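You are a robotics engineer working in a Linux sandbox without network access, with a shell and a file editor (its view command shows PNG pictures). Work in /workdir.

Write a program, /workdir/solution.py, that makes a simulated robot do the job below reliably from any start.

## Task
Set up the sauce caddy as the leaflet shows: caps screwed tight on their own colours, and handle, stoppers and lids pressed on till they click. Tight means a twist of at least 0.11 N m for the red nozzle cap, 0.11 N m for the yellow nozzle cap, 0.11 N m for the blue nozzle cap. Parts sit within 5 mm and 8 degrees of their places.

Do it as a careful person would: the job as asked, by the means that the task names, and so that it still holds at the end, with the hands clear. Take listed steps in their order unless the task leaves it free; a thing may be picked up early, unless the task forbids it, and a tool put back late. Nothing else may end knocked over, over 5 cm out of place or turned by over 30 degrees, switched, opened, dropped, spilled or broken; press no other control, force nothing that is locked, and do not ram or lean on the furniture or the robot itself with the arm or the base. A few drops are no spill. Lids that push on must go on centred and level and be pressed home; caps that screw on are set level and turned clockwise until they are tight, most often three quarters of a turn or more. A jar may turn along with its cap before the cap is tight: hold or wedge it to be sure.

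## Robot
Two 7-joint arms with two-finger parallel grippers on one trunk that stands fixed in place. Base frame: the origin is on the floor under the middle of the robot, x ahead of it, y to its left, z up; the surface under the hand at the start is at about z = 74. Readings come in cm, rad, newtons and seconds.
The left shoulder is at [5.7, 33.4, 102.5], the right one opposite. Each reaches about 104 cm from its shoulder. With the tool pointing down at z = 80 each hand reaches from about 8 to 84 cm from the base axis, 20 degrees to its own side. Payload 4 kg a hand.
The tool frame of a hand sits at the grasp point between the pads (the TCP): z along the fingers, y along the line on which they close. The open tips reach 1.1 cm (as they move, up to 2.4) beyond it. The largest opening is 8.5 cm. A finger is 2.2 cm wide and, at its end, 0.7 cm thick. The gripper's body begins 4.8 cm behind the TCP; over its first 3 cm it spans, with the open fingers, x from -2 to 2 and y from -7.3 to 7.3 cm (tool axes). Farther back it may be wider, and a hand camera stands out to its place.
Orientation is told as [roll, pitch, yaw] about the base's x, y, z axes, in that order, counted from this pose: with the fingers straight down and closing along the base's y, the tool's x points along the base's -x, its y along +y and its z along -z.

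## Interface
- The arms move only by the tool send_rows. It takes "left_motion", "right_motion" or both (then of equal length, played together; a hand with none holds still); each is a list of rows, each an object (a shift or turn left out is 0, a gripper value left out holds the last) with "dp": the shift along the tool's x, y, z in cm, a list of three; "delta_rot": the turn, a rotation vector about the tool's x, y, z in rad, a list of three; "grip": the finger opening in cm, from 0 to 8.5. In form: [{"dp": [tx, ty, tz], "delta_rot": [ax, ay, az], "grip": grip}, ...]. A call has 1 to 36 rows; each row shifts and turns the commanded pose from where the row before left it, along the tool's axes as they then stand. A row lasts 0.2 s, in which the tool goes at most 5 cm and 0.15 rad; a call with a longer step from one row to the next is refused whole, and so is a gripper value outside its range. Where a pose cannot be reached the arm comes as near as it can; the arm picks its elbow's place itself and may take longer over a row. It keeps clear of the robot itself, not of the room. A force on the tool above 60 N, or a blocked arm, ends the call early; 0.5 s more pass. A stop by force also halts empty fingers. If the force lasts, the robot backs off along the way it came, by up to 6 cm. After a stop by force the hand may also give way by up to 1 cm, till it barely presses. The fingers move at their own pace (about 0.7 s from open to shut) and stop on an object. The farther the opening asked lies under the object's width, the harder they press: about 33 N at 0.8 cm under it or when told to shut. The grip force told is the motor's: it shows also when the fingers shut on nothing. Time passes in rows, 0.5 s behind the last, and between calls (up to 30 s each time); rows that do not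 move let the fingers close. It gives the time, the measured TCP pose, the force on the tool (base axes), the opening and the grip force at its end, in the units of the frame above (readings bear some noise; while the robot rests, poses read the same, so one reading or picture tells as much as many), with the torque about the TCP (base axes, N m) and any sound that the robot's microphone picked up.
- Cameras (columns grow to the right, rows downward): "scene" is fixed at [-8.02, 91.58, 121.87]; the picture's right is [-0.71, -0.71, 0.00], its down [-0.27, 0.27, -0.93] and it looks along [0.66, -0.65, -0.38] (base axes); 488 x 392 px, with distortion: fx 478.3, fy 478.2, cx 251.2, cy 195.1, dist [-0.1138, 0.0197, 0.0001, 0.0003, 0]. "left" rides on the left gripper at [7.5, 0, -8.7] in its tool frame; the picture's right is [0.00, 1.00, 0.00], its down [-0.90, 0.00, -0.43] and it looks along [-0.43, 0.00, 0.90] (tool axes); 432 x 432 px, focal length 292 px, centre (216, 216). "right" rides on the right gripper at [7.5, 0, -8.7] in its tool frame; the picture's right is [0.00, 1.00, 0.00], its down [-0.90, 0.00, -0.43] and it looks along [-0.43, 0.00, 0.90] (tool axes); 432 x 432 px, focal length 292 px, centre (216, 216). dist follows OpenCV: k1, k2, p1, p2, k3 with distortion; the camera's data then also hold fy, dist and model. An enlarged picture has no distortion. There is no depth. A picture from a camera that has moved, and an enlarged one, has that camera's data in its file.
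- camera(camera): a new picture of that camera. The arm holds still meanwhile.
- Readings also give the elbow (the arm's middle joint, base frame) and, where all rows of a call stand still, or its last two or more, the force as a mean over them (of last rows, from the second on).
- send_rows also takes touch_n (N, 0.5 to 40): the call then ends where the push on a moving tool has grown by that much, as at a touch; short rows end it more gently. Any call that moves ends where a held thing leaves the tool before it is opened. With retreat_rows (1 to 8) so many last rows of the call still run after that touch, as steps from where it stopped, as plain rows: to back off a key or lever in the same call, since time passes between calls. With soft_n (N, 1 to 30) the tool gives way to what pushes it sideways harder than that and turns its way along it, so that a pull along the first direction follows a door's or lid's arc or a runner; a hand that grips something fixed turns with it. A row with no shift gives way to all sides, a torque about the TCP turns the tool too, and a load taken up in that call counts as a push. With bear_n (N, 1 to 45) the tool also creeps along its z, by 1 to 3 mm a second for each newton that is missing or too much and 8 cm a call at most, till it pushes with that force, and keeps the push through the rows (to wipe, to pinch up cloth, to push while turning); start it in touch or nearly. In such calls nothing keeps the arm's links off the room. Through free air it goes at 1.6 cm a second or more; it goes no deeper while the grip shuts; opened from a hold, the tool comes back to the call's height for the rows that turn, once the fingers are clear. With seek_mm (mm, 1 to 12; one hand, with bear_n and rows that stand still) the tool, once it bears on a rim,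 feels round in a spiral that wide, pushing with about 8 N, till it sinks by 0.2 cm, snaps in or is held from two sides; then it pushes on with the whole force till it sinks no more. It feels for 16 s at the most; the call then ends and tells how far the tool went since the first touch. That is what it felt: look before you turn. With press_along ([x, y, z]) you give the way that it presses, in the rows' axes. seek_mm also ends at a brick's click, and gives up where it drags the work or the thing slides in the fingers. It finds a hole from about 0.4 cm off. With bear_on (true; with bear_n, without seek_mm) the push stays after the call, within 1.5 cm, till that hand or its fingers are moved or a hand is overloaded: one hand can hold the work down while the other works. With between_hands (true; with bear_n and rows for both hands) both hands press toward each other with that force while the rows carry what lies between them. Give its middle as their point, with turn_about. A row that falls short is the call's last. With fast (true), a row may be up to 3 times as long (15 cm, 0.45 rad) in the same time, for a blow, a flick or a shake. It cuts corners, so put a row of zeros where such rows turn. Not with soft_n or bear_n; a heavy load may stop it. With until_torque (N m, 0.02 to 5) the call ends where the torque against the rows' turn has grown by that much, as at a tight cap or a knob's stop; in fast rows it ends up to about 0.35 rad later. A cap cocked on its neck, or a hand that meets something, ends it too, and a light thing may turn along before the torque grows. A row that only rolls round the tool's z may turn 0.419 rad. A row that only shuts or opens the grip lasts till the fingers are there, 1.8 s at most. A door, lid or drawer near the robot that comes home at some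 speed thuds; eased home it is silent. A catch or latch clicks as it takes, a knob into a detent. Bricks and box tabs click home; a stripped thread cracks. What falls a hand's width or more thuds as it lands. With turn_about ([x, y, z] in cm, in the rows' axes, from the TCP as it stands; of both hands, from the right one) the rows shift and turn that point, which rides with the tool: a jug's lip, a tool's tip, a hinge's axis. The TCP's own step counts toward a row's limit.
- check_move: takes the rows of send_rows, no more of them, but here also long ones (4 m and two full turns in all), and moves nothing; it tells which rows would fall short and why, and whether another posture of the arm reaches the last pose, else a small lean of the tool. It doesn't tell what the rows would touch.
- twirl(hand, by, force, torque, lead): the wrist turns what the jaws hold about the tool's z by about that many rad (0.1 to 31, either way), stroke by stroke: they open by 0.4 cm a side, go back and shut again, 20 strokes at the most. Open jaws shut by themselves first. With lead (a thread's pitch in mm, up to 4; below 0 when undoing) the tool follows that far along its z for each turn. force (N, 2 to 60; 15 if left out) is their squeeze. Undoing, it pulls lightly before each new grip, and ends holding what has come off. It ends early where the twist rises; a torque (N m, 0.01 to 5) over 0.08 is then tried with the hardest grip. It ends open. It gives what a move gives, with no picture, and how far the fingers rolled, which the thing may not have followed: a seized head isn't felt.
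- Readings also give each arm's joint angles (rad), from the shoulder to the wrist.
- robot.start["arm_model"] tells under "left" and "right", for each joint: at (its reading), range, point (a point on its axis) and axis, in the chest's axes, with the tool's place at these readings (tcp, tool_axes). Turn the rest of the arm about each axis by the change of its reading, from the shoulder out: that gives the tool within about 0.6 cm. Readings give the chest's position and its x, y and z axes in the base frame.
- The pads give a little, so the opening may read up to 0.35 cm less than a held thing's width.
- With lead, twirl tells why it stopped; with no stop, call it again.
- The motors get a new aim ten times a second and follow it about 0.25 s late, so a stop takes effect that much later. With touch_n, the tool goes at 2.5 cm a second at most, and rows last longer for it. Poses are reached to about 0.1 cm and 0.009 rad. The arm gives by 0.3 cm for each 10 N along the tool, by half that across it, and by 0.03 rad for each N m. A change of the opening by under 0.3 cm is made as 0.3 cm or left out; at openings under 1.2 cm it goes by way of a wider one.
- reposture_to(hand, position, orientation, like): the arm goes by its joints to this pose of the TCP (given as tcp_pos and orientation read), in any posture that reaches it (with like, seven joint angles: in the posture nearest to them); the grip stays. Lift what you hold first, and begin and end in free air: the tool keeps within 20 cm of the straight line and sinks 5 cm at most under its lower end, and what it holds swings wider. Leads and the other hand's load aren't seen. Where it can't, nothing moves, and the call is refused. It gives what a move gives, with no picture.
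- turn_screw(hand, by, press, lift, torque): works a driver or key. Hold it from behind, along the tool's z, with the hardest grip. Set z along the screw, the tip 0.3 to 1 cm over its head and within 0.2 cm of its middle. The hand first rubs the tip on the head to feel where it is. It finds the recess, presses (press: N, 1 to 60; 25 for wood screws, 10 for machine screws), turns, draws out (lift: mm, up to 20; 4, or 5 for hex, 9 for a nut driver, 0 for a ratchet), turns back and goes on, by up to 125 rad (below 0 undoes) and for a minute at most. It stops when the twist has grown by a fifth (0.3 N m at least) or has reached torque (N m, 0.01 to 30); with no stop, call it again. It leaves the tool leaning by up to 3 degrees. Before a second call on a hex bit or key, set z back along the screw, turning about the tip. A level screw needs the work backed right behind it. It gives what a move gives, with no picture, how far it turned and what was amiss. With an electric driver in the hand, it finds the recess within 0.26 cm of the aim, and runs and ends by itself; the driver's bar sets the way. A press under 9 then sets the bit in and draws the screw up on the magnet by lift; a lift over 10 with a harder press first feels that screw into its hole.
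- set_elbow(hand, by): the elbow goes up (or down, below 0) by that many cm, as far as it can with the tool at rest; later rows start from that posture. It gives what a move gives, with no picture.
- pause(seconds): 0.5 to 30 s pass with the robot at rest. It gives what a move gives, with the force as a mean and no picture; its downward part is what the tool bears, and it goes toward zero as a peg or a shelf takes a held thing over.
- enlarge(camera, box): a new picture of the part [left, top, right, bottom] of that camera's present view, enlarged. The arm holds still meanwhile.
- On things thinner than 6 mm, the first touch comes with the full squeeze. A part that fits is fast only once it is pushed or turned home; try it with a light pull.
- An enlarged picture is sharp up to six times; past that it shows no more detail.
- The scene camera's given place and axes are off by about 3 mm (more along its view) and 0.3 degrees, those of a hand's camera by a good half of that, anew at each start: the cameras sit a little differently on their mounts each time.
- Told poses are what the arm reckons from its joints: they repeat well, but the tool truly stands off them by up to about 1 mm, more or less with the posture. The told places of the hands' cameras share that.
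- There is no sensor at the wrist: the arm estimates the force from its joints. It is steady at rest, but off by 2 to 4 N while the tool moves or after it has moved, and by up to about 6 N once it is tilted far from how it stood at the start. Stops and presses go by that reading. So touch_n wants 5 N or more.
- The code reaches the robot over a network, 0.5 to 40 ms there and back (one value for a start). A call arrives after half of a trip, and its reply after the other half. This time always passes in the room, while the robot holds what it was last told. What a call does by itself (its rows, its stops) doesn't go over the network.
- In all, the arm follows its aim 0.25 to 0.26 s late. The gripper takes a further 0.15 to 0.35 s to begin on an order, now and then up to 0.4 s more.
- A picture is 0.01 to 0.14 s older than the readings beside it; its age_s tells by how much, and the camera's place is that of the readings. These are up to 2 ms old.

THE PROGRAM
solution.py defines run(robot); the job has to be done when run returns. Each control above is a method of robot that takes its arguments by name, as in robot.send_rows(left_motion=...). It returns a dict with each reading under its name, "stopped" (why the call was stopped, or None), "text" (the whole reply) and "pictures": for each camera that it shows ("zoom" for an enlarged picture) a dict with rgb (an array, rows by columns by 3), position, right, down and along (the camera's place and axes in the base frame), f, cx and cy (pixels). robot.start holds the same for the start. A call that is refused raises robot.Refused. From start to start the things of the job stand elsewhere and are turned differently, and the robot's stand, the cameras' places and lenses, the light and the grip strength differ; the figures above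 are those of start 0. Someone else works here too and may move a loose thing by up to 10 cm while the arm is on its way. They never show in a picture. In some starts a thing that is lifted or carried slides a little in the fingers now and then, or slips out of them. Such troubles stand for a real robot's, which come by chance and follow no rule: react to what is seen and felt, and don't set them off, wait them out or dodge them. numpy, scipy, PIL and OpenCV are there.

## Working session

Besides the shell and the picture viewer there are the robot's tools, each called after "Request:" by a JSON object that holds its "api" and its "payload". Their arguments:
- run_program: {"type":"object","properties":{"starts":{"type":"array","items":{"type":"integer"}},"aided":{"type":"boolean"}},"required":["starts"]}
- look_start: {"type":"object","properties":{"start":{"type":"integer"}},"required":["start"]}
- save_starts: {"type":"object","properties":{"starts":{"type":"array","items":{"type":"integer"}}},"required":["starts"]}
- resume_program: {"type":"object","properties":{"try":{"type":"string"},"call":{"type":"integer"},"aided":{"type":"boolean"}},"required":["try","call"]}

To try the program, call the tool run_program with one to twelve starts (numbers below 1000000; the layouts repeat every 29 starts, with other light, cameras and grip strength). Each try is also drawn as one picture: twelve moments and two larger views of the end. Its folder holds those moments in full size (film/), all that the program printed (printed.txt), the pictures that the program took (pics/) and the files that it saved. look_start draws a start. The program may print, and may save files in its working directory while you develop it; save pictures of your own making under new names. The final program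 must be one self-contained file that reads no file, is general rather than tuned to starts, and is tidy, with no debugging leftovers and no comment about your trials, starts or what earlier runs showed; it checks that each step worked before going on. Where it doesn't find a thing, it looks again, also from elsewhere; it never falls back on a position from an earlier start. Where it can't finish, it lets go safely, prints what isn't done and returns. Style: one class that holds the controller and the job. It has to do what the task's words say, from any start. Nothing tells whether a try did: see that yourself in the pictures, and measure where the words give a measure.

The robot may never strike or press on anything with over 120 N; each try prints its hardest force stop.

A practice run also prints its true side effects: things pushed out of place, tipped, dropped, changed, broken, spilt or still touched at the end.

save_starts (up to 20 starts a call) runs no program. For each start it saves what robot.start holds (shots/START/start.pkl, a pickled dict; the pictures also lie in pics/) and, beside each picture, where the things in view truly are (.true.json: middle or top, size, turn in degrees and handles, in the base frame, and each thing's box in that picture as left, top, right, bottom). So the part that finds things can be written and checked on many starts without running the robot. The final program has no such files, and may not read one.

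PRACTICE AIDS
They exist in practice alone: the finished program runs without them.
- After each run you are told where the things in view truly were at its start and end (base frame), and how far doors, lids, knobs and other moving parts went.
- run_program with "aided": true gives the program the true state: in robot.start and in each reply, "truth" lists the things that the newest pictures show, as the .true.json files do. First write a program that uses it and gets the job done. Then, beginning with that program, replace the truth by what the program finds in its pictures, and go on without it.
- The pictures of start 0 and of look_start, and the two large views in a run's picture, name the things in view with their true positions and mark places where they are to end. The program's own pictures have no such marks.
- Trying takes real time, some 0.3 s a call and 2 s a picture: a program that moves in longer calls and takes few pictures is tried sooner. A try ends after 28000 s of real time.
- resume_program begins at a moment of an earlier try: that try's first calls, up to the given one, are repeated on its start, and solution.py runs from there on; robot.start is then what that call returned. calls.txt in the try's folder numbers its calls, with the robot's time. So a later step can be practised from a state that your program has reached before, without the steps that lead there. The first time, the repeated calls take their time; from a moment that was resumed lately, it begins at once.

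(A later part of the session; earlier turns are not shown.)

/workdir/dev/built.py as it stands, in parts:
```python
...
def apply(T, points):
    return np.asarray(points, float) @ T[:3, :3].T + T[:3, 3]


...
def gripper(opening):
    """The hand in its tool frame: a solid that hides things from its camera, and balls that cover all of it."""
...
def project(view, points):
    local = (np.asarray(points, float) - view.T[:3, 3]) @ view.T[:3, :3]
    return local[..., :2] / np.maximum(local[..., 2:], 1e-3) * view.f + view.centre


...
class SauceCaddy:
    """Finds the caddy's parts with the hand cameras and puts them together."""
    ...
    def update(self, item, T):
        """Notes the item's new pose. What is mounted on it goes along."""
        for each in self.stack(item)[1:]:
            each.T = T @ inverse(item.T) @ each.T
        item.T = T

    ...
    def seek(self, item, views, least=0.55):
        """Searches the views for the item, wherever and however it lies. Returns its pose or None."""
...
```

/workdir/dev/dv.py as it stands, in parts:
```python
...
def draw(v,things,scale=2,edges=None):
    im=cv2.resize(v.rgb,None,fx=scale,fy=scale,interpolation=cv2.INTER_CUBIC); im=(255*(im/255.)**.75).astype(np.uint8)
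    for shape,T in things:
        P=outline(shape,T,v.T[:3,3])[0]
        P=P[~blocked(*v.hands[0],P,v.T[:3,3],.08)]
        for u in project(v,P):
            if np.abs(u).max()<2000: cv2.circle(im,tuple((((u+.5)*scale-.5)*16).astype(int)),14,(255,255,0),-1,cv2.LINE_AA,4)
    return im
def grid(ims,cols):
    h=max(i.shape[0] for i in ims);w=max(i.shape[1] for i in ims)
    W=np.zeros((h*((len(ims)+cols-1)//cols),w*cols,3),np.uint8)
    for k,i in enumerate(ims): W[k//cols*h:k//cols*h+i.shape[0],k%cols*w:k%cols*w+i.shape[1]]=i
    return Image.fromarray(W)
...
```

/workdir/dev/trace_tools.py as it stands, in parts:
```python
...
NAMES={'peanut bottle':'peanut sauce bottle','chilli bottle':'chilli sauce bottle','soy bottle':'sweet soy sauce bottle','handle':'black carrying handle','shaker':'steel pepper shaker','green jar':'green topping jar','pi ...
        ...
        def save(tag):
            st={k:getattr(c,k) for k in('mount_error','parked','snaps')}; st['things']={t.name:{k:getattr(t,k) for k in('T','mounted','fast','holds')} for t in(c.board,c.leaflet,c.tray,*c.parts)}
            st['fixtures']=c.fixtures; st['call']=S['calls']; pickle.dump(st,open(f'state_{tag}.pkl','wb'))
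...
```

```bash
cd /workdir; python3 dev/rep.py runs/018_start7 runs/018_start14; grep -h INSPECT runs/018*/log.txt
```

```text
== runs/018_start7   END 313.2510313987732 333.1
57 [left divider] #57 send_ r n24  t88 [56.52 -30.51 98.35|t0 y103] w0.0 F[0.2, -1.4, 1.4] heard: thud stopped in row 6 (right hand): the held thing left the tool; the commanded pose is now t
57 [left divider] ! place RuntimeError('the left divider slipped out of the hand')
57 [left divider] ! bring RuntimeError('the left divider slipped out of the hand')
57 [left divider] > recover False @120s
60 [left divider] > relocate left divider False @123s
71 [left divider] ! next_move RuntimeError('no grasp takes the left divider to its place')
71 [left divider] ! bring RuntimeError('no grasp takes the left divider to its place')
71 [left divider] > recover False @143s
71 [left divider] > relocate left divider True @143s
124 [left divider] ! next_move RuntimeError('no grasp takes the left divider to its place')
124 [left divider] ! bring RuntimeError('no grasp takes the left divider to its place')
124 [left divider] > recover False @203s
124 [left divider] > relocate left divider True @203s
177 [left divider] ! next_move RuntimeError('no grasp takes the left divider to its place')
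177 [left divider] ! bring RuntimeError('no grasp takes the left divider to its place')
177 [left divider] > recover False @259s
177 [left divider] > relocate left divider True @259s
230 [left divider] ! next_move RuntimeError('no grasp takes the left divider to its place')
230 [left divider] ! bring RuntimeError('no grasp takes the left divider to its place')
twist []
snaps []
== runs/018_start14   END 2093.2196412086487 1351.2
45 [left divider] = next_move {hand=right width=0.40 tilt=0.17 tool=[83.43 -31.90 80.70|t15 y-83] local=[-0.60 -0.00 5.92|t10 y90] cost=5.23 goal=[67.92 3.33 75.20|t0 y99]} 0.3s
54 [left divider] #54 send_ r n4 {'touch_n': 14} t85 [83.48 -31.88 83.13|t14 y-83] w0.0 F[-1.6, 1.0, 1.4] stopped in row 4 (right hand): the held thing left the tool; the commanded pose is now the measured
54 [left divider] ! pick RuntimeError('the left divider slipped out of the hand')
54 [left divider] ! bring RuntimeError('the left divider slipped out of the hand')
54 [left divider] > recover False @111s
57 [left divider] > relocate left divider False @115s
67 [left divider] = next_move {hand=right width=0.40 tilt=0.17 tool=[83.50 -32.07 80.70|t15 y-83] local=[-0.60 -0.00 5.92|t10 y90] cost=5.48 goal=[67.92 3.33 75.20|t0 y99]} 0.3s
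79 [left divider] = refit_load left divider True m0.92 [67.83 3.36 81.18|t0 y-81] err -0.07,-0.24,-0.02 t0/9 [-0.55 0.00 6.10|t8 y-90]
82 [left divider] = refit_load left divider True m0.88 [67.96 3.30 79.90|t0 y-81] err -0.04,-0.20,-0.00 t0/9 [-0.52 -0.01 6.10|t8 y-90]
87 [left divider] = refit_load left divider True m0.90 [67.95 3.27 79.89|t0 y-81] err -0.04,-0.23,-0.01 t0/8 [-0.53 -0.02 6.09|t8 y-90]
90 [left divider] #90 send_ r n5 {'bear_n': 10, 'seek_mm': 4} t132 [67.48 3.42 84.10|t17 y-172] w0.4 F[-3.0, -0.1, 3.5] the right tool went since the first touch: [-0.28, 0.14, -1.24] stopped in row 5 (right hand): it sa
98 [left divider] #98 send_ r n5 {'bear_n': 10, 'seek_mm': 4} t158 [67.83 3.36 81.24|t7 y-172] w0.4 F[-4.1, 3.0, 8.8] the right tool went since the first touch: [0.13, -0.04, -0.03]
103 [right divider] = next_move {hand=right width=0.40 tilt=0 tool=[81.20 -16.83 80.55|t10 y-81] local=[-0.00 -0.00 5.79|t0 y90] cost=4.07 goal=[68.94 -2.59 75.25|t0 y99]} 0.1s
217 [soy bottle] #217 send_ l n4 {'touch_n': 14} t334 [70.66 15.34 90.70|t20 y73] w0.0 F[-0.9, 1.1, 0.6] stopped in row 4 (left hand): the held thing left the tool; the commanded pose is now the measured o
217 [soy bottle] ! pick RuntimeError('the soy bottle slipped out of the hand')
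217 [soy bottle] ! bring RuntimeError('the soy bottle slipped out of the hand')
217 [soy bottle] > recover False @529s
220 [soy bottle] > relocate soy bottle False @531s
649 [red stopper] #649 send_ l n22  t1110 [63.64 -11.92 92.75|t11 y75] w0.0 F[-0.4, -0.1, 2.0] stopped in row 4 (left hand): the held thing left the tool; the commanded pose is now the measured o
649 [red stopper] ! place RuntimeError('the red stopper slipped out of the hand')
649 [red stopper] ! bring RuntimeError('the red stopper slipped out of the hand')
649 [red stopper] > recover False @1715s
652 [red stopper] > relocate red stopper False @1718s
666 [red stopper] ! next_move RuntimeError('no grasp takes the red stopper to its place')
666 [red stopper] ! bring RuntimeError('no grasp takes the red stopper to its place')
666 [red stopper] > recover False @1754s
666 [red stopper] > relocate red stopper True @1754s
721 [red stopper] = next_move {hand=right width=1.65 tilt=1.57 tool=[64.99 -12.25 77.46|t0 y65] local=[-1.40 0.00 1.84|t90 y-0] cost=12.07 goal=[70.50 6.70 88.61|t0 y38]} 18.0s
734 [red stopper] = refit_load red stopper True m0.94 [70.45 6.69 92.08|t0 y-22] err -0.05,-0.00,0.08 t0/180 [-1.37 0.00 1.82|t90 y180]
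737 [red stopper] = refit_load red stopper True m0.88 [70.43 6.75 90.84|t0 y-22] err -0.08,0.05,0.14 t0/180 [-1.33 0.01 1.83|t90 y180]
742 [red stopper] = refit_load red stopper True m0.89 [70.42 6.71 90.75|t0 y-22] err -0.07,0.01,0.05 t0/180 [-1.37 0.01 1.82|t90 y180]
742 [red stopper] = refit chilli bottle True m0.98 [70.35 6.69 75.24|t0 y38] err -0.24,0.09,0.09 t0/0
748 [red stopper] #748 send_ r n5 {'bear_n': 10, 'seek_mm': 4} t1306 [68.67 7.43 91.50|t90 y159] w1.65 F[-4.4, 0.4, 11.7] the right tool went since the first touch: [-0.03, -0.04, -0.01]
752 [red stopper] = refit_load red stopper True m0.87 [70.29 6.68 90.88|t0 y-22] err -0.11,-0.02,0.08 t0/180 [-1.37 -0.01 1.83|t90 y-180]
756 [red stopper] #756 send_ r n5 {'bear_n': 10, 'seek_mm': 4} t1328 [68.74 7.37 91.51|t90 y159] w1.65 F[-5.1, -0.7, 10.1] the right tool went since the first touch: [-0.03, -0.01, -0.01]
760 [red stopper] = refit_load red stopper True m0.87 [70.34 6.65 90.91|t0 y-22] err -0.05,-0.05,0.11 t0/180 [-1.37 0.00 1.82|t90 y180]
764 [red stopper] #764 send_ r n5 {'bear_n': 10, 'seek_mm': 4} t1350 [68.72 7.44 91.49|t89 y158] w1.65 F[-5.5, -1.7, 10.4] the right tool went since the first touch: [-0.04, 0.03, 0.0]
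765 [red stopper] ! place RuntimeError('the red stopper does not go into its place')
765 [red stopper] ! bring RuntimeError('the red stopper does not go into its place')
twist ['6.213 /4 stopped: the twist at the wrist rose to the torque as', '0.30', '6.021 /4 stopped: the twist at the wrist rose to the torque as', '0.24', '5.794 /4 stopped: the twist at the wrist rose to the torque as', '0.20', '0.017 /2 stopped: the twist at the wrist rose to the torque as', '0.49']
snaps [('156', '30'), ('635', '18')]
INSPECT tray:0.79 left divider:0.78 right divider:0.70 handle:0.59 peanut bottle:0.61 chilli bottle:0.67 soy bottle:0.61 yellow cap:0.64 red cap:0.65 blue cap:0.68 yellow stopper:0.63 red stopper:0.63 blue stopper:0.60 shaker:0.78 green jar:0.69 pink jar:0.79 green lid:0.80 pink lid:0.85
INSPECT tray:0.73 left divider:0.72 right divider:0.48 handle:0.50 peanut bottle:0.52 chilli bottle:0.55 soy bottle:0.72 yellow cap:0.56 red cap:0.51 blue cap:0.81 yellow stopper:0.58 red stopper:0.45 blue stopper:0.72 shaker:0.76 green jar:0.80 pink jar:0.54 green lid:0.81 pink lid:0.67
INSPECT tray:0.74 left divider:0.65 right divider:0.66 handle:0.53 peanut bottle:0.55 chilli bottle:0.45 soy bottle:0.71 yellow cap:0.57 red cap:0.45 blue cap:0.78 yellow stopper:0.53 red stopper:0.43 blue stopper:0.71 shaker:0.87 green jar:0.88 pink jar:0.65 green lid:0.88 pink lid:0.78
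INSPECT tray:0.78 left divider:0.66 right divider:0.64 handle:0.47 peanut bottle:0.72 chilli bottle:0.68 soy bottle:0.79 yellow cap:0.77 red cap:0.64 blue cap:0.87 yellow stopper:0.75 red stopper:0.58 blue stopper:0.78 shaker:0.73 green jar:0.64 pink jar:0.38 green lid:0.68 pink lid:0.45
```

```bash
cd /workdir; python3 dev/rep.py runs/018_start{6,8,9,3} | cut -c1-200
```

```text
== runs/018_start6 END 1987.9236507415771 1326.3
152 [chilli bottle] = next_move {hand=left width=4.96 tilt=-1.80 tool=[68.17 23.02 77.33|t24 y-7] local=[4.28 0.00 -0.08|t77 y0] cost=2.78 goal=None} 2.9s
170 [chilli bottle] = refit_load chilli bottle True m0.82 [46.12 -6.90 100.84|t0 y-100] err -0.08,0.16,-0.61 t0/2 [4.32 -0.02 -0.04|t76 y-5]
170 [chilli bottle] = refit chilli bottle True m0.82 [46.12 -6.90 100.84|t0 y-100] err -0.08,0.16,-0.61 t0/2
183 [chilli bottle] = refit_load chilli bottle True m0.83 [49.21 0.34 88.73|t0 y127] err 0.23,-0.05,-0.62 t0/1 [-0.16 -0.01 13.42|t0 y-140]
186 [chilli bottle] = refit_load chilli bottle True m0.78 [49.12 0.51 79.95|t0 y128] err 0.24,-0.09,-0.60 t0/1 [-0.15 0.03 13.42|t0 y-140]
196 [soy bottle] = refit green jar True mnan [56.65 -10.10 74.80|t0 y-136] err -0.15,-0.10,-0.00 t0/0
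216 [soy bottle] = refit soy bottle True m0.55 [48.66 -11.40 75.26|t0 y118] err 0.06,-0.00,0.11 t0/0
twist ['5.725 /4 stopped: the twist at the wrist rose to the torque as', '0.21', '5.864 /4 stopped: the twist at the wrist rose to the torque as', '0.51', '5.847 /4 stopped: the twist at the wrist ros
snaps [('120', '30'), ('559', '30'), ('594', '18'), ('628', '30'), ('731', '18'), ('773', '30')]
== runs/018_start8 END 1987.415956735611 1315.1
183 [soy bottle] = refit_load soy bottle True m0.70 [54.70 -8.89 88.70|t1 y12] err -0.00,-0.21,0.45 t1/1 [0.31 0.08 13.08|t1 y100]
186 [soy bottle] = refit_load soy bottle True m0.77 [54.70 -8.56 79.93|t0 y13] err 0.01,-0.19,0.48 t0/0 [0.27 0.05 13.09|t0 y100]
193 [soy bottle] = refit soy bottle True m0.52 [54.66 -8.68 75.24|t0 y13] err -0.04,-0.18,0.09 t0/0
315 [red cap] = refit chilli bottle True m0.81 [56.07 2.93 75.25|t0 y83] err -0.23,-0.17,0.10 t0/0
420 [blue cap] = refit soy bottle False m0.43 [54.63 -8.61 75.24|t0 y12] err 0.04,-0.11,0.09 t0/0
573 [blue stopper] = next_move {hand=left width=1.65 tilt=1.57 tool=[72.78 30.70 76.66|t0 y166] local=[-1.40 0.00 1.84|t90 y-0] cost=7.89 goal=[49.39 23.17 75.62|t90 y-0]} 12.6s
599 [blue stopper] = next_move {hand=right width=1.65 tilt=-1.05 tool=[49.36 20.62 77.66|t30 y-90] local=[1.13 0.00 3.00|t60 y0] cost=4.00 goal=[54.60 -8.85 88.60|t0 y93]} 1.7s
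626 [blue stopper] = refit blue stopper True m0.82 [54.70 -8.00 88.61|t0 y93] err 0.00,0.70,-0.19 t0/0
768 [pink lid] = refit pink jar True m0.78 [48.57 -7.87 75.25|t0 y-27] err -0.23,-0.07,0.05 t0/0
772 [pink lid] = refit pink jar True m0.73 [48.56 -7.82 75.25|t0 y-27] err -0.24,-0.02,0.05 t0/0
twist ['5.794 /4 stopped: the twist at the wrist rose to the torque as', '0.44', '5.76 /4 stopped: the twist at the wrist rose to the torque ask', '0.39', '6.144 /5 stopped: the twist at the wrist ros
snaps [('119', '30'), ('534', '18'), ('570', '18'), ('635', '18'), ('736', '18'), ('779', '30')]
== runs/018_start9 END 2000.713768005371 1381.0
99 [handle] = refit_load handle True m0.68 [59.52 -8.85 80.15|t3 y4] err -0.10,0.40,-0.36 t3/0 [0.06 0.03 13.78|t3 y90]
102 [handle] = refit_load handle True m0.78 [59.73 -8.89 80.12|t0 y4] err -0.08,0.31,-0.28 t0/3 [0.10 0.01 13.72|t3 y90]
110 [handle] = refit_load handle True m0.81 [59.70 -8.94 80.02|t0 y4] err -0.01,0.30,-0.29 t0/3 [0.21 0.02 13.67|t4 y90]
116 [handle] = refit handle True m0.84 [59.75 -8.80 75.27|t0 y4] err -0.05,0.30,-0.63 t0/3
120 [handle] = refit handle True m0.57 [59.57 -8.96 75.27|t0 y4] err -0.23,0.13,-0.63 t0/3
254 [yellow cap] #254 send_ r n6 {'touch_n': 14} t373 [62.90 -8.57 93.55|t0 y163] w0.0 F[-1.9, 0.1, -0.7] stopped in row 6 (right hand): the held thing left the tool; the commanded pose is now the mea
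254 [yellow cap] ! pick RuntimeError('the peanut bottle slipped out of the hand')
254 [yellow cap] ! screw RuntimeError('the peanut bottle slipped out of the hand')
254 [yellow cap] > recover False @491s
257 [yellow cap] > relocate peanut bottle False @494s
267 [yellow cap] > relocate yellow cap False @512s
661 [blue stopper] = next_move {hand=left width=1.65 tilt=-0.80 tool=[59.66 36.50 76.71|t44 y94] local=[0.68 0.00 3.30|t46 y0] cost=3.63 goal=[63.06 -14.54 88.63|t0 y124]} 1.3s
687 [blue stopper] = refit blue stopper True m0.91 [63.39 -14.69 88.61|t0 y-17] err 0.29,0.01,-0.19 t0/0
twist ['2.496 /4 stopped: the twist at the wrist rose to the torque as', '0.39', '5.794 /4 stopped: the twist at the wrist rose to the torque as', '0.42', '5.76 /4 stopped: the twist at the wrist rose
snaps [('126', '30'), ('624', '-'), ('658', '30'), ('699', '18'), ('800', '-'), ('838', '30')]
== runs/018_start3 END 2061.017085790634 1415.8
127 [peanut bottle] = next_move {hand=left width=4.96 tilt=1.80 tool=[72.17 41.35 77.37|t16 y-170] local=[-4.28 0.00 -0.08|t77 y-0] cost=12.68 goal=[47.68 0.41 77.28|t90 y-0]} 22.2s
152 [peanut bottle] = next_move {hand=right width=4.96 tilt=-1.57 tool=[48.15 -4.43 78.20|t0 y-90] local=[4.70 0.00 0.92|t90 y0] cost=1.92 goal=None} 5.1s
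196 [chilli bottle] = next_move {hand=left width=4.96 tilt=-0.55 tool=[40.43 61.62 76.96|t59 y107] local=[4.49 0.00 8.25|t32 y0] cost=5.30 goal=[59.54 16.13 75.26|t0 y15]} 11.4s
198 [chilli bottle] #198 CHECK left hand would fall short: row 11, 12, 13, 14, 15, 16, 17, 18, 19, 20, 21, 22, 23 (row 11: joint 1, 7 at its end (1 is at the shoulder); short by 3.4 cm and 0.105 rad; 
207 [chilli bottle] > reposture left [39.11 68.35 81.07|t59 y107] @493s
778 [pink lid] ! pick RuntimeError('the fingers missed the pink lid')
778 [pink lid] ! bring RuntimeError('the fingers missed the pink lid')
778 [pink lid] > recover False @1925s
781 [pink lid] > relocate pink lid False @1929s
twist ['5.864 /4 stopped: the twist at the wrist rose to the torque as', '0.54', '5.742 /4 stopped: the twist at the wrist rose to the torque as', '0.41', '5.62 /4 stopped: the twist at the wrist rose
snaps [('124', '30'), ('581', '30'), ('615', '30'), ('648', '18'), ('763', '30'), ('830', '18')]
```

```bash
cd /workdir
grep -n -A22 "STATE pink lid" runs/018_start3/log.txt | cut -c1-210; grep -A14 "relocate pink lid" runs/018_start3/log.txt | grep "^ *=" | cut -c1-200; echo; sed -n '/STATE left divider/,/> recover/p' runs/018_start7/log.txt | cut -c1-220;  grep "= seek left div" runs/018_start7/log.txt
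```

```text
917:STATE pink lid after call 766
918-> persist pink lid @1894s
919-  > bring pink lid @1894s
920-    = next_move {hand=left width=5.04 tilt=0 tool=[59.55 -8.53 77.21|t0 y-163] local=[-0.00 0.00 2.41|t0 y0] cost=2.14 goal=[56.70 2.98 80.97|t0 y-56]} 1.6s
921-    > pick pink lid {hand=left width=5.04 tilt=0 tool=[59.55 -8.53 77.21|t0 y-163] local=[-0.00 0.00 2.41|t0 y0] cost=2.14 goal=[56.70 2.98 80.97|t0 y-56]} @1896s
922-      #768 send_ r n34  t1280 [29.91 -54.00 108.04|t0 y-92] w0.0 F[1.7, 1.5, 0.0] q3,5,6,7=[0.3, -0.0, 1.4, 2.3] 
923-      #769 repos r n0  t1285 [29.95 -54.02 107.98|t0 y-92] w0.0 F[1.1, 1.2, 1.8] q3,5,6,7=[-1.5, 0.2, 1.4, 2.0] 
924-      #770 send_ l n1  t1286 [30.00 53.98 107.98|t0 y92] w6.75 F[1.2, -1.4, -1.8] q3,5,6,7=[-1.4, 0.2, 1.4, 2.0] 
925-      #772 send_ l n20  t1291 [59.46 -8.54 85.11|t0 y-163] w6.75 F[-0.5, -2.1, 0.8] q3,5,6,7=[-0.1, 0.1, 1.4, -1.0] 
926-      #773 camera
927-      = refit pink lid True m0.94 [59.59 -8.60 74.80|t0 y-163]  
928-      #775 send_ l n9 {'touch_n': 10} t1295 [59.65 -8.55 77.25|t0 y-163] w6.75 F[-0.6, -2.1, -0.2] q3,5,6,7=[-0.1, 0.1, 1.2, -1.0] 
929-      #776 send_ l n2  t1296 [59.56 -8.64 77.25|t0 y-163] w6.75 F[-0.7, -2.3, -0.2] q3,5,6,7=[-0.1, 0.1, 1.2, -1.0] 
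930-      #777 send_ l n1  t1298 [59.61 -8.64 77.25|t0 y-163] w0.0 F[0.1, -1.5, 0.7] q3,5,6,7=[-0.1, 0.1, 1.2, -1.0] 
931-      #778 send_ l n1  t1299 [59.61 -8.64 77.25|t0 y-163] w6.72 F[0.0, -1.5, 0.8] q3,5,6,7=[-0.1, 0.1, 1.2, -1.0] 
932-    ! pick RuntimeError('the fingers missed the pink lid')
933-  ! bring RuntimeError('the fingers missed the pink lid')
934-  > recover False @1925s
935-    #779 send_ l n1  t1300 [59.61 -8.64 77.25|t0 y-163] w7.32 F[0.1, -1.4, 0.8] q3,5,6,7=[-0.1, 0.1, 1.2, -1.0] 
936-    #781 send_ l n6  t1302 [59.58 -8.60 83.22|t0 y-163] w7.32 F[-0.7, -0.3, -0.5] q3,5,6,7=[-0.1, 0.1, 1.3, -1.0] 
937-  > relocate pink lid False @1929s
938-    #783 send_ l n21  t1308 [29.75 53.96 107.78|t0 y92] w7.32 F[0.6, -2.1, -0.5] q3,5,6,7=[0.0, -0.0, 1.4, 2.3] 
939-    #784 repos l n0  t1312 [29.99 54.01 107.98|t0 y92] w7.32 F[-0.4, -1.8, -0.8] q3,5,6,7=[-1.5, 0.2, 1.4, 2.0] 
    = refit tray True m0.73 [58.19 9.66 74.87|t0 y14]  
      = seek pink lid q0.89 [65.70 -2.66 74.80|t0 y-159] 0.1s
    = identify True 0.1s

STATE left divider after call 45
> persist left divider @83s
  > bring left divider @83s
    = next_move {hand=right width=0.40 tilt=0 tool=[57.76 -33.99 80.59|t0 y94] local=[-0.00 -0.00 5.79|t0 y90] cost=0.86 goal=[44.88 2.17 75.20|t0 y94]} 0.1s
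    > pick left divider {hand=right width=0.40 tilt=0 tool=[57.76 -33.99 80.59|t0 y94] local=[-0.00 -0.00 5.79|t0 y90] cost=0.86 goal=[44.88 2.17 75.20|t0 y94]} @83s
      #46 send_ r n1  t74 [55.32 -36.23 104.90|t0 y-163] w2.13 F[-0.9, -0.1, 0.0] q3,5,6,7=[-0.1, 0.1, 1.4, 0.3] 
      #48 send_ r n20  t78 [57.74 -33.93 88.65|t0 y94] w2.13 F[-0.5, -1.3, 1.8] q3,5,6,7=[0.3, -0.2, 1.0, -1.3] 
      #49 camera
      = refit left divider True m1.00 [57.77 -33.95 74.80|t0 y4] err -0.03,-0.05,0.00 t0/0 
      #51 send_ r n11 {'touch_n': 10} t82 [57.84 -33.98 80.55|t0 y94] w2.13 F[-0.8, -0.6, 2.2] q3,5,6,7=[0.2, -0.2, 0.8, -1.3] 
      #52 send_ r n2  t83 [57.71 -33.93 80.56|t0 y94] w2.13 F[-0.5, -0.9, 1.2] q3,5,6,7=[0.2, -0.2, 0.8, -1.3] 
      #53 send_ r n1  t85 [57.70 -33.93 80.57|t0 y94] w0.39 F[-0.5, -0.9, 1.2] q3,5,6,7=[0.2, -0.2, 0.8, -1.3] 
      #55 send_ r n4 {'touch_n': 14} t86 [57.76 -33.94 83.11|t0 y94] w0.39 F[-1.5, -0.8, -0.7] q3,5,6,7=[0.2, -0.2, 0.9, -1.3] 
    = pick True 32.5s
    > place right None @116s
      #57 send_ r n24  t88 [56.52 -30.51 98.35|t0 y103] w0.0 F[0.2, -1.4, 1.4] q3,5,6,7=[0.2, -0.1, 1.3, -1.3] heard: thud stopped in row 6 (right hand): the held thing left the tool; the commanded pose is now t
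    ! place RuntimeError('the left divider slipped out of the hand')
  ! bring RuntimeError('the left divider slipped out of the hand')
  > recover False @120s
  = seek left divider q0.86 [57.77 -33.99 74.80|t0 y4] 1.6s
      = seek left divider q0.76 [64.01 -33.60 74.20|t90 y-176] 0.9s
      = seek left divider q0.70 [64.00 -33.54 74.20|t90 y-176] 1.3s
      = seek left divider q0.70 [64.00 -33.54 74.20|t90 y-176] 1.4s
      = seek left divider q0.70 [64.01 -33.54 74.20|t90 y-176] 1.4s
```

```bash
cd /workdir; cat dev/dv.py | head -60; cat dev/pic.py; ls runs/018_start7 runs/018_start7/pics | tr '\n' ' ' | cut -c1-1500; ls runs/018_start14/round*; cat dev/t_fits.py
```

```text
import sys,json,glob,pickle
sys.path.insert(0,'/workdir/dev')
from core import *
from PIL import Image
def loadview(p,opening=8.53,fix=np.zeros(6),wb=None):
    c=json.load(open(p[:-4]+'.json')); rgb=np.array(Image.open(p).convert('RGB'))
    u,_,vt=np.linalg.svd(np.c_[c['right'],c['down'],c['along']]); T=pose(c['position'],u@vt)
    v=Record(T0=T,T=T@nudged(np.eye(4),fix),f=c['f'],centre=np.array([c['cx'],c['cy']])-.5,rgb=rgb,tool=T@inverse(MOUNT),gripper=gripper(opening),size=(432,432),name=p)
    v.image=(rgb/(np.array([175,180,178.]) if wb is None else wb)).astype(np.float32)
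    return v
def draw(v,things,scale=2,edges=None):
    im=cv2.resize(v.rgb,None,fx=scale,fy=scale,interpolation=cv2.INTER_CUBIC); im=(255*(im/255.)**.75).astype(np.uint8)
    for shape,T in things:
        P=outline(shape,T,v.T[:3,3])[0]
        P=P[~blocked(*v.hands[0],P,v.T[:3,3],.08)]
        for u in project(v,P):
            if np.abs(u).max()<2000: cv2.circle(im,tuple((((u+.5)*scale-.5)*16).astype(int)),14,(255,255,0),-1,cv2.LINE_AA,4)
    return im
def grid(ims,cols):
    h=max(i.shape[0] for i in ims);w=max(i.shape[1] for i in ims)
    W=np.zeros((h*((len(ims)+cols-1)//cols),w*cols,3),np.uint8)
    for k,i in enumerate(ims): W[k//cols*h:k//cols*h+i.shape[0],k%cols*w:k%cols*w+i.shape[1]]=i
    return Image.fromarray(W)
def up(x,y,yaw=0,z=BOARD): return pose((x,y,z),turn(Z*np.radians(yaw)))
def fit1(views,shape,T,sig,reaches=(.6,.4,.2,.1,.1),others=()):
    T0=T.copy(); sig=np.array(sig,float)
    for reach in reaches:
        H=np.diag(sig**-2.); g=-offset(T,T0)/sig**2
        for v in views:
            P,a,d,w=find_edges(v,shape,T,reach,others)
            if len(P)<3: continue
            J=np.c_[a,np.cross(P-T[:3,3],a)]; sc=max(.7,reach*np.linalg.norm(a,axis=1).mean()/3); w=w/(1+(d/sc)**2)
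            H+=J.T@(J*w[:,None]); g+=J.T@(w*d)
        T=nudged(T,np.linalg.solve(H,g))
    return T
def fit_profile(insts,prof,breaks,ties,sig=.08,reaches=(.3,.2,.15,.1,.08,.06,.06,.06)):
    """insts: [views, colours map, T, pose sigma, others]; ties: groups of vertices sharing a radius"""
    rz=np.array([p[:2] for p in prof],float); rz0=rz.copy(); m=len(rz); T0=[i[2].copy() for i in insts]
    B=[]
    for i in range(1,m-1):
        g=[t for t in ties if i in t]
        if g and g[0][0]!=i: continue
        b=np.zeros((m,2)); b[g[0] if g else [i],0]=1; B.append(b)
    for i in range(2,m):
        if rz[i,1]==rz[i-1,1]: B[-1][i,1]=1; continue
        b=np.zeros((m,2)); b[i,1]=1; B.append(b)
    B=np.array(B); x=np.zeros(len(B)); n=len(B)+6*len(insts)
    for reach in reaches:
        H=np.zeros((n,n)); g=np.zeros(n); res=[]
        for k,(views,cm,T,_,oth) in enumerate(insts):
            s=lathe([(r,z,cm.get(p[2],p[2])) for (r,z),p in zip(rz,prof)],breaks)
            for v in views:
                P,a,d,w=find_edges(v,s,T,reach,oth)
                if len(P)<3: continue
                l=apply(inverse(T),P); q=np.c_[np.hypot(l[:,0],l[:,1]),l[:,2]]; al=a@T[:3,:3]
                arz=np.c_[(al[:,:2]*unit(l[:,:2])).sum(1),al[:,2]]
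                seg=np.diff(rz,axis=0); t=np.clip(((q[:,None]-rz[:-1])*seg).sum(2)/(seg**2).sum(1),0,1)
                j=np.linalg.norm(rz[:-1]+t[...,None]*seg-q[:,None],axis=2).argmin(1); t=t[np.arange(len(j)),j]
                J=np.zeros((len(P),n)); J[:,:len(B)]=((B[:,j]*(1-t)[:,None]+B[:,j+1]*t[:,None])*arz).sum(2).T
                J[:,len(B)+6*k:len(B)+6*k+6]=np.c_[a,np.cross(P-T[:3,3],a)]
"""pic.py RUN:call[:L] ... draws replayed fits"""
from t_fits import *
import glob
ims=[]; scale,crop=float(sys.argv[1]),int(sys.argv[2])
for a in sys.argv[3:]:
    d,calls=a.split(':'); d=glob.glob(f'/workdir/runs/{d}')[0]; calls=calls.split(',')
    for r in records(d):
        tag=str(r['call'])+('L' if r['kind']=='refit_load' else '')
        if tag in calls:
            c,v,p,ok,e0,e,m=run1(r); im=show(c,v,p,int(scale),crop); cv2.putText(im,f"{tag} {p.name} {m:.2f}",(4,16),0,.5,(0,255,255),1,cv2.LINE_AA); ims.append(im); print(tag,p.name,ok,round(m,2),e0.round(2),e.round(2))
dv.grid(ims,min(len(ims),4 if crop<=450 and crop else 3)).save('/tmp/p.png')
runs/018_start7: calls.txt film film.png fit0049_refit.jpg fit0071_refit.jpg fit0124_refit.jpg fit0177_refit.jpg fit0230_refit.jpg fits.pkl log.txt pics printed.txt round0071.pkl round0080.pkl round0133.pkl round0186.pkl solution.py state_left_divider.pkl views.pkl  runs/018_start7/pics: 000_left.json 000_left.png 000_right.json 000_right.png 000_scene.json 000_scene.png 001_left.json 001_left.png 002_right.json 002_right.png 009_left.json 009_left.png 013_left.json 013_left.png 016_left.json 016_left.png 020_left.json 020_left.png 023_left.json 023_left.png 027_left.json 027_left.png 036_right.json 036_right.png 039_right.json 039_right.png 043_right.json 043_right.png 046_right.json 046_right.png 050_right.json 050_right.png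 053_right.json 053_right.png 058_right.json 058_right.png 078_right.json 078_right.png 081_right.json 081_right.png 085_right.json 085_right.png 089_right.json 089_right.png 092_right.json 092_right.png 096_right.json 096_right.png 104_left.json 104_left.png 108_left.json 108_left.png 111_left.json 111_left.png 114_left.json 114_left.png 118_left.json 118_left.png 121_left.json 121_left.png 129_right.json 129_right.png 132_right.json 132_right.png 136_right.json 136_right.png 139_right.json 139_right.png 142_right.json 142_right.png 146_right.json 146_right.png 149_right.json 149_right.png 153_right.json 153_right.png 156_right.json 156_right.png 164_left.json 164_left.png 167_left.json 167_left.png 171_left.json 171_left.png 174_left.json 174_left.png 
runs/018_start14/round0067.pkl
runs/018_start14/round0230.pkl
runs/018_start14/round0666.pkl
runs/018_start14/round0675.pkl
"""replays recorded close views: t_fits.py RUNDIR..."""
import sys,pickle,time,re; sys.path.insert(0,'/workdir/dev')
from built import *
from trace_tools import NAMES
import dv
def records(d):
    with open(d+'/fits.pkl','rb') as f:
        while True:
            try: r=pickle.load(f)
            except EOFError: return
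            r['dir']=d; yield r
C=None
def setup(r):
    global C
    if C is None: C=SauceCaddy(Record(start={})); C.byname={t.name:t for t in(C.board,C.leaflet,C.tray,*C.parts)}
    c=C; c.state=dict(r['state'])
    for k,v in r['things'].items(): vars(c.byname[k]).update({a:b for a,b in v.items() if a!='holds'})
    c.held={h:l and Record(**{**l,'part':c.byname[l['part']]}) for h,l in r['held'].items()}
    rgb=cv2.imdecode(r['png'],1); v=Record(**r['view'],rgb=rgb,image=(rgb/r['white']).astype(np.float32))
    v.hands=[(gripper(round(c.opening(v.hand),1)),v.told@inverse(MOUNT)),c.solid_of(OTHER[v.hand])]
    p=c.held[r['arg']].part if r['kind']=='refit_load' else c.root(c.byname[r['arg']])
    return c,v,p
def true_of(r,p):
    ts=[t for t in r['truth'] if t['name']==NAMES.get(p.name) or ('divider' in p.name and 'divider' in t['name'])]
    return min(ts,key=lambda t:norm(middle_of(p)-t['centre'])) if ts else None
def error(r,p):
    t=true_of(r,p)
    return np.r_[middle_of(p)-t['centre'],np.degrees(tilt_of(p.T))-t['tilt']] if t else np.full(4,np.nan)
def show(c,v,p,scale=2,crop=None):
    im=cv2.resize(v.rgb,None,fx=scale,fy=scale,interpolation=cv2.INTER_CUBIC); im=(255*(im/255.)**.75).astype(np.uint8); U=[]
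    for e in c.edges(p,p.T,[v],0.2):
        for u,k in zip(project(v,e.points),e.confirmed):
            U.append(u); cv2.circle(im,tuple((((u+.5)*scale-.5)*16).astype(int)),20,(255,255,0) if k>.5 else (255,0,255),-1,cv2.LINE_AA,4)
    if crop and U:
        m=((np.min(U,0)+np.max(U,0))/2*scale).astype(int).clip(crop//2,432*scale-crop//2); im=im[m[1]-crop//2:m[1]+crop//2,m[0]-crop//2:m[0]+crop//2]
    return np.ascontiguousarray(im)
def run1(r):
    c,v,p=setup(r); before=error(r,p); ok=c.refit(p,v); return c,v,p,ok,before,error(r,p),c.match(p,p.T,[v])
if __name__=='__main__':
    G={}
    for d in sys.argv[1:]:
        for r in records(d):
            if r['kind']=='refit' and any(l and l['part']==r['arg'] for l in r['held'].values()): continue
            c,v,p,ok,e0,e,m=run1(r); held=any(l and l.part is p for l in c.held.values())
            key=(p.name.split()[-1]+'+'*(len(c.stack(p))-1)*(p is not c.tray),'held' if held else 'seat' if p.mounted or p.T[2,3]>75 else 'rest')
            G.setdefault(key,[]).append((*e,m))
            if not ok or norm(e[:2])>.22 or abs(e[3])>3.5: print(d[-10:],r['call'],p.name,key[1],ok,'m%.2f'%m,'before',e0.round(2),'after',e.round(2))
    for k,a in sorted(G.items()):
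        a=np.array(a); print('%-16s n%3d xy rms %.2f max %.2f z %.2f+-%.2f tilt max %.0f match min %.2f mean %.2f nan %d'%(' '.join(k),len(a),np.sqrt(np.nanmean(a[:,0]**2+a[:,1]**2)),np.nanmax(np.hypot(a[:,0],a[:,1])),np.nanmean(a[:,2]),np.nanstd(a[:,2]),np.nanmax(abs(a[:,3])),np.nanmin(a[:,4]),np.nanmean(a[:,4]),np.isnan(a[:,4]).sum()))
```

```bash
cd /workdir/dev; cat > t_round.py <<'E'
"""replay of look_round views"""
import sys,pickle,glob,time; sys.path.insert(0,'/workdir/dev')
from built import *
from trace_tools import NAMES
import dv
def load(f,opening=8.5):
    r=pickle.load(open(glob.glob('/workdir/runs/'+f)[0],'rb')); c=SauceCaddy(Record(start={})); c.byname={t.name:t for t in(c.board,c.leaflet,c.tray,*c.parts)}
    for k,v in r['things'].items(): vars(c.byname[k]).update({a:b for a,b in v.items() if a!='holds'})
    views=[]
    for v in r['views']:
        v=Record(**v); v.rgb=(v.image*2.0).clip(0,255).astype(np.uint8); v.image=(v.image/100).astype(np.float32); v.hands=[(gripper(opening),v.hands[0][1]),(gripper(8.5).whole,v.hands[1][1])]; views.append(v)
    return c,c.byname[r['item']],views,r
def crop(v,point,half,size=330,things=()):
    s=size/(2*half); im=dv.draw(v,things,s); u=(project(v,point)*s).astype(int).clip(size//2,im.shape[0]-size//2)
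    return im[u[1]-size//2:u[1]+size//2,u[0]-size//2:u[0]+size//2]
E
cat > /tmp/q.py <<'E'
import sys; sys.path.insert(0,'/workdir/dev')
from t_round import *
ims=[]
for f,h in(('018_start7/round0071.pkl',75),('018_start14/round0666.pkl',25)):
    c,p,views,r=load(f); T=c.seek(p,views); print(p.quality,T.round(2),[ (t['centre'],t['tilt']) for t in r['truth'] if p.name.split()[-1] in t['name']])
    ims+=[crop(v,apply(T,p.shape.middle),h,things=[(p.shape,T)]) for v in views]
dv.grid(ims,3).save('/tmp/p.png')
E
python3 /tmp/q.py
```

```text
0.7580770254112652 [[-0.000e+00  6.000e-02 -1.000e+00  6.401e+01]
 [ 0.000e+00 -1.000e+00 -6.000e-02 -3.360e+01]
 [-1.000e+00 -0.000e+00  0.000e+00  7.420e+01]
 [ 0.000e+00  0.000e+00  0.000e+00  1.000e+00]] [([56.8, -19.0, 76.8], 0), ([62.1, -33.6, 74.7], 76)]
0.9310182428167755 [[ -0.    -0.9    0.44  64.72]
 [ -0.     0.44   0.9  -12.81]
 [ -1.     0.    -0.    75.62]
 [  0.     0.     0.     1.  ]] [([65.3, -12.0, 75.6], 90), ([71.6, 0.8, 89.7], 0), ([61.9, 34.3, 75.8], 0)]
```

View /tmp/p.png

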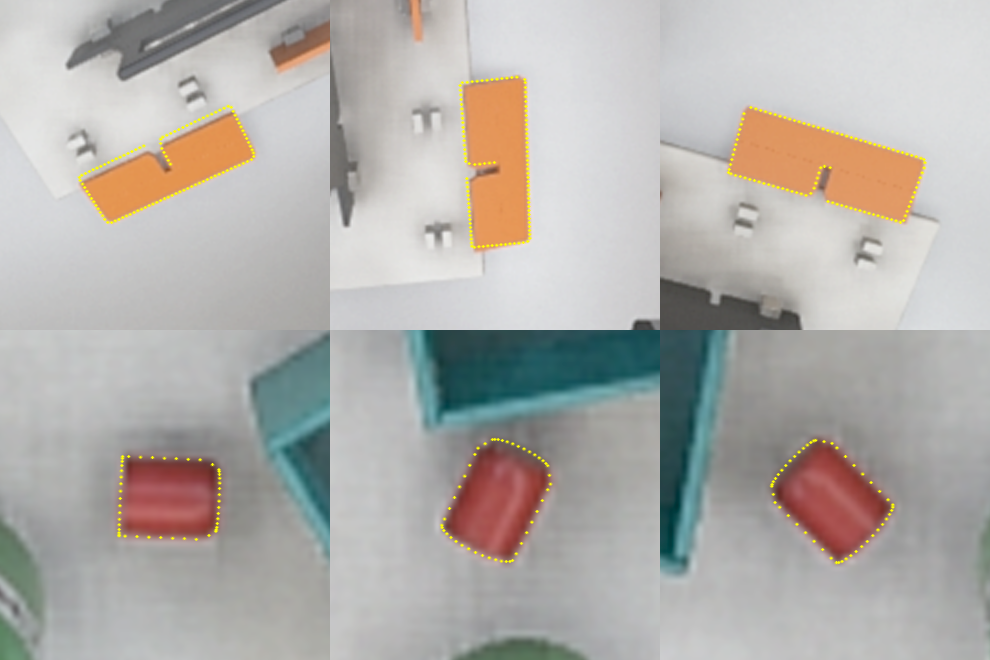

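```bash
cd /workdir/dev; grep "= refit.* red stopper" ../runs/018_start14/log.txt | head -3 | cut -c1-120; ls ../runs/018_start14/ | grep "fit07[23]\|fit06[12]" | tr '\n' ' '; ls ../runs/018_start8/ | grep "fit05[789]\|fit06[012]" | tr '\n' ' '; python3 pic.py 4 250 018_start14:726,727,734L,734 018_start8:577,578,579,580,586L,587L,588L,605,606,607,614L,615L,613L
```

```text
      = refit red stopper True m0.94 [63.54 -12.14 74.80|t0 y-66] err 0.04,0.06,-0.00 t0/0 
      = refit red stopper True m0.98 [65.56 -11.10 75.62|t90 y-115] err -0.16,-0.01,0.02 t90/90 
      = refit_load red stopper True m0.94 [70.45 6.69 92.08|t0 y-22] err -0.05,-0.00,0.08 t0/180 [-1.37 0.00 1.82|t90 y1
fit0616_refit.jpg fit0616_refit_load.jpg fit0619_refit.jpg fit0619_refit_load.jpg fit0625_refit.jpg fit0629_refit.jpg fit0721_refit.jpg fit0725_refit.jpg fit0734_refit.jpg fit0734_refit_load.jpg fit0737_refit.jpg fit0737_refit_load.jpg fit0581_refit.jpg fit0590_refit_load.jpg fit0599_refit.jpg fit0608_refit.jpg fit0617_refit.jpg fit0617_refit_load.jpg fit0620_refit.jpg fit0620_refit_load.jpg fit0626_refit.jpg 734L red stopper True 0.94 [-4.0000e-02 -0.0000e+00  3.0000e-02 -1.7973e+02] [-5.0000e-02 -0.0000e+00  8.0000e-02 -1.7972e+02]
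734 chilli bottle True 0.98 [-0.11  0.09  0.09  0.06] [-0.21  0.07  0.09  0.06]
```

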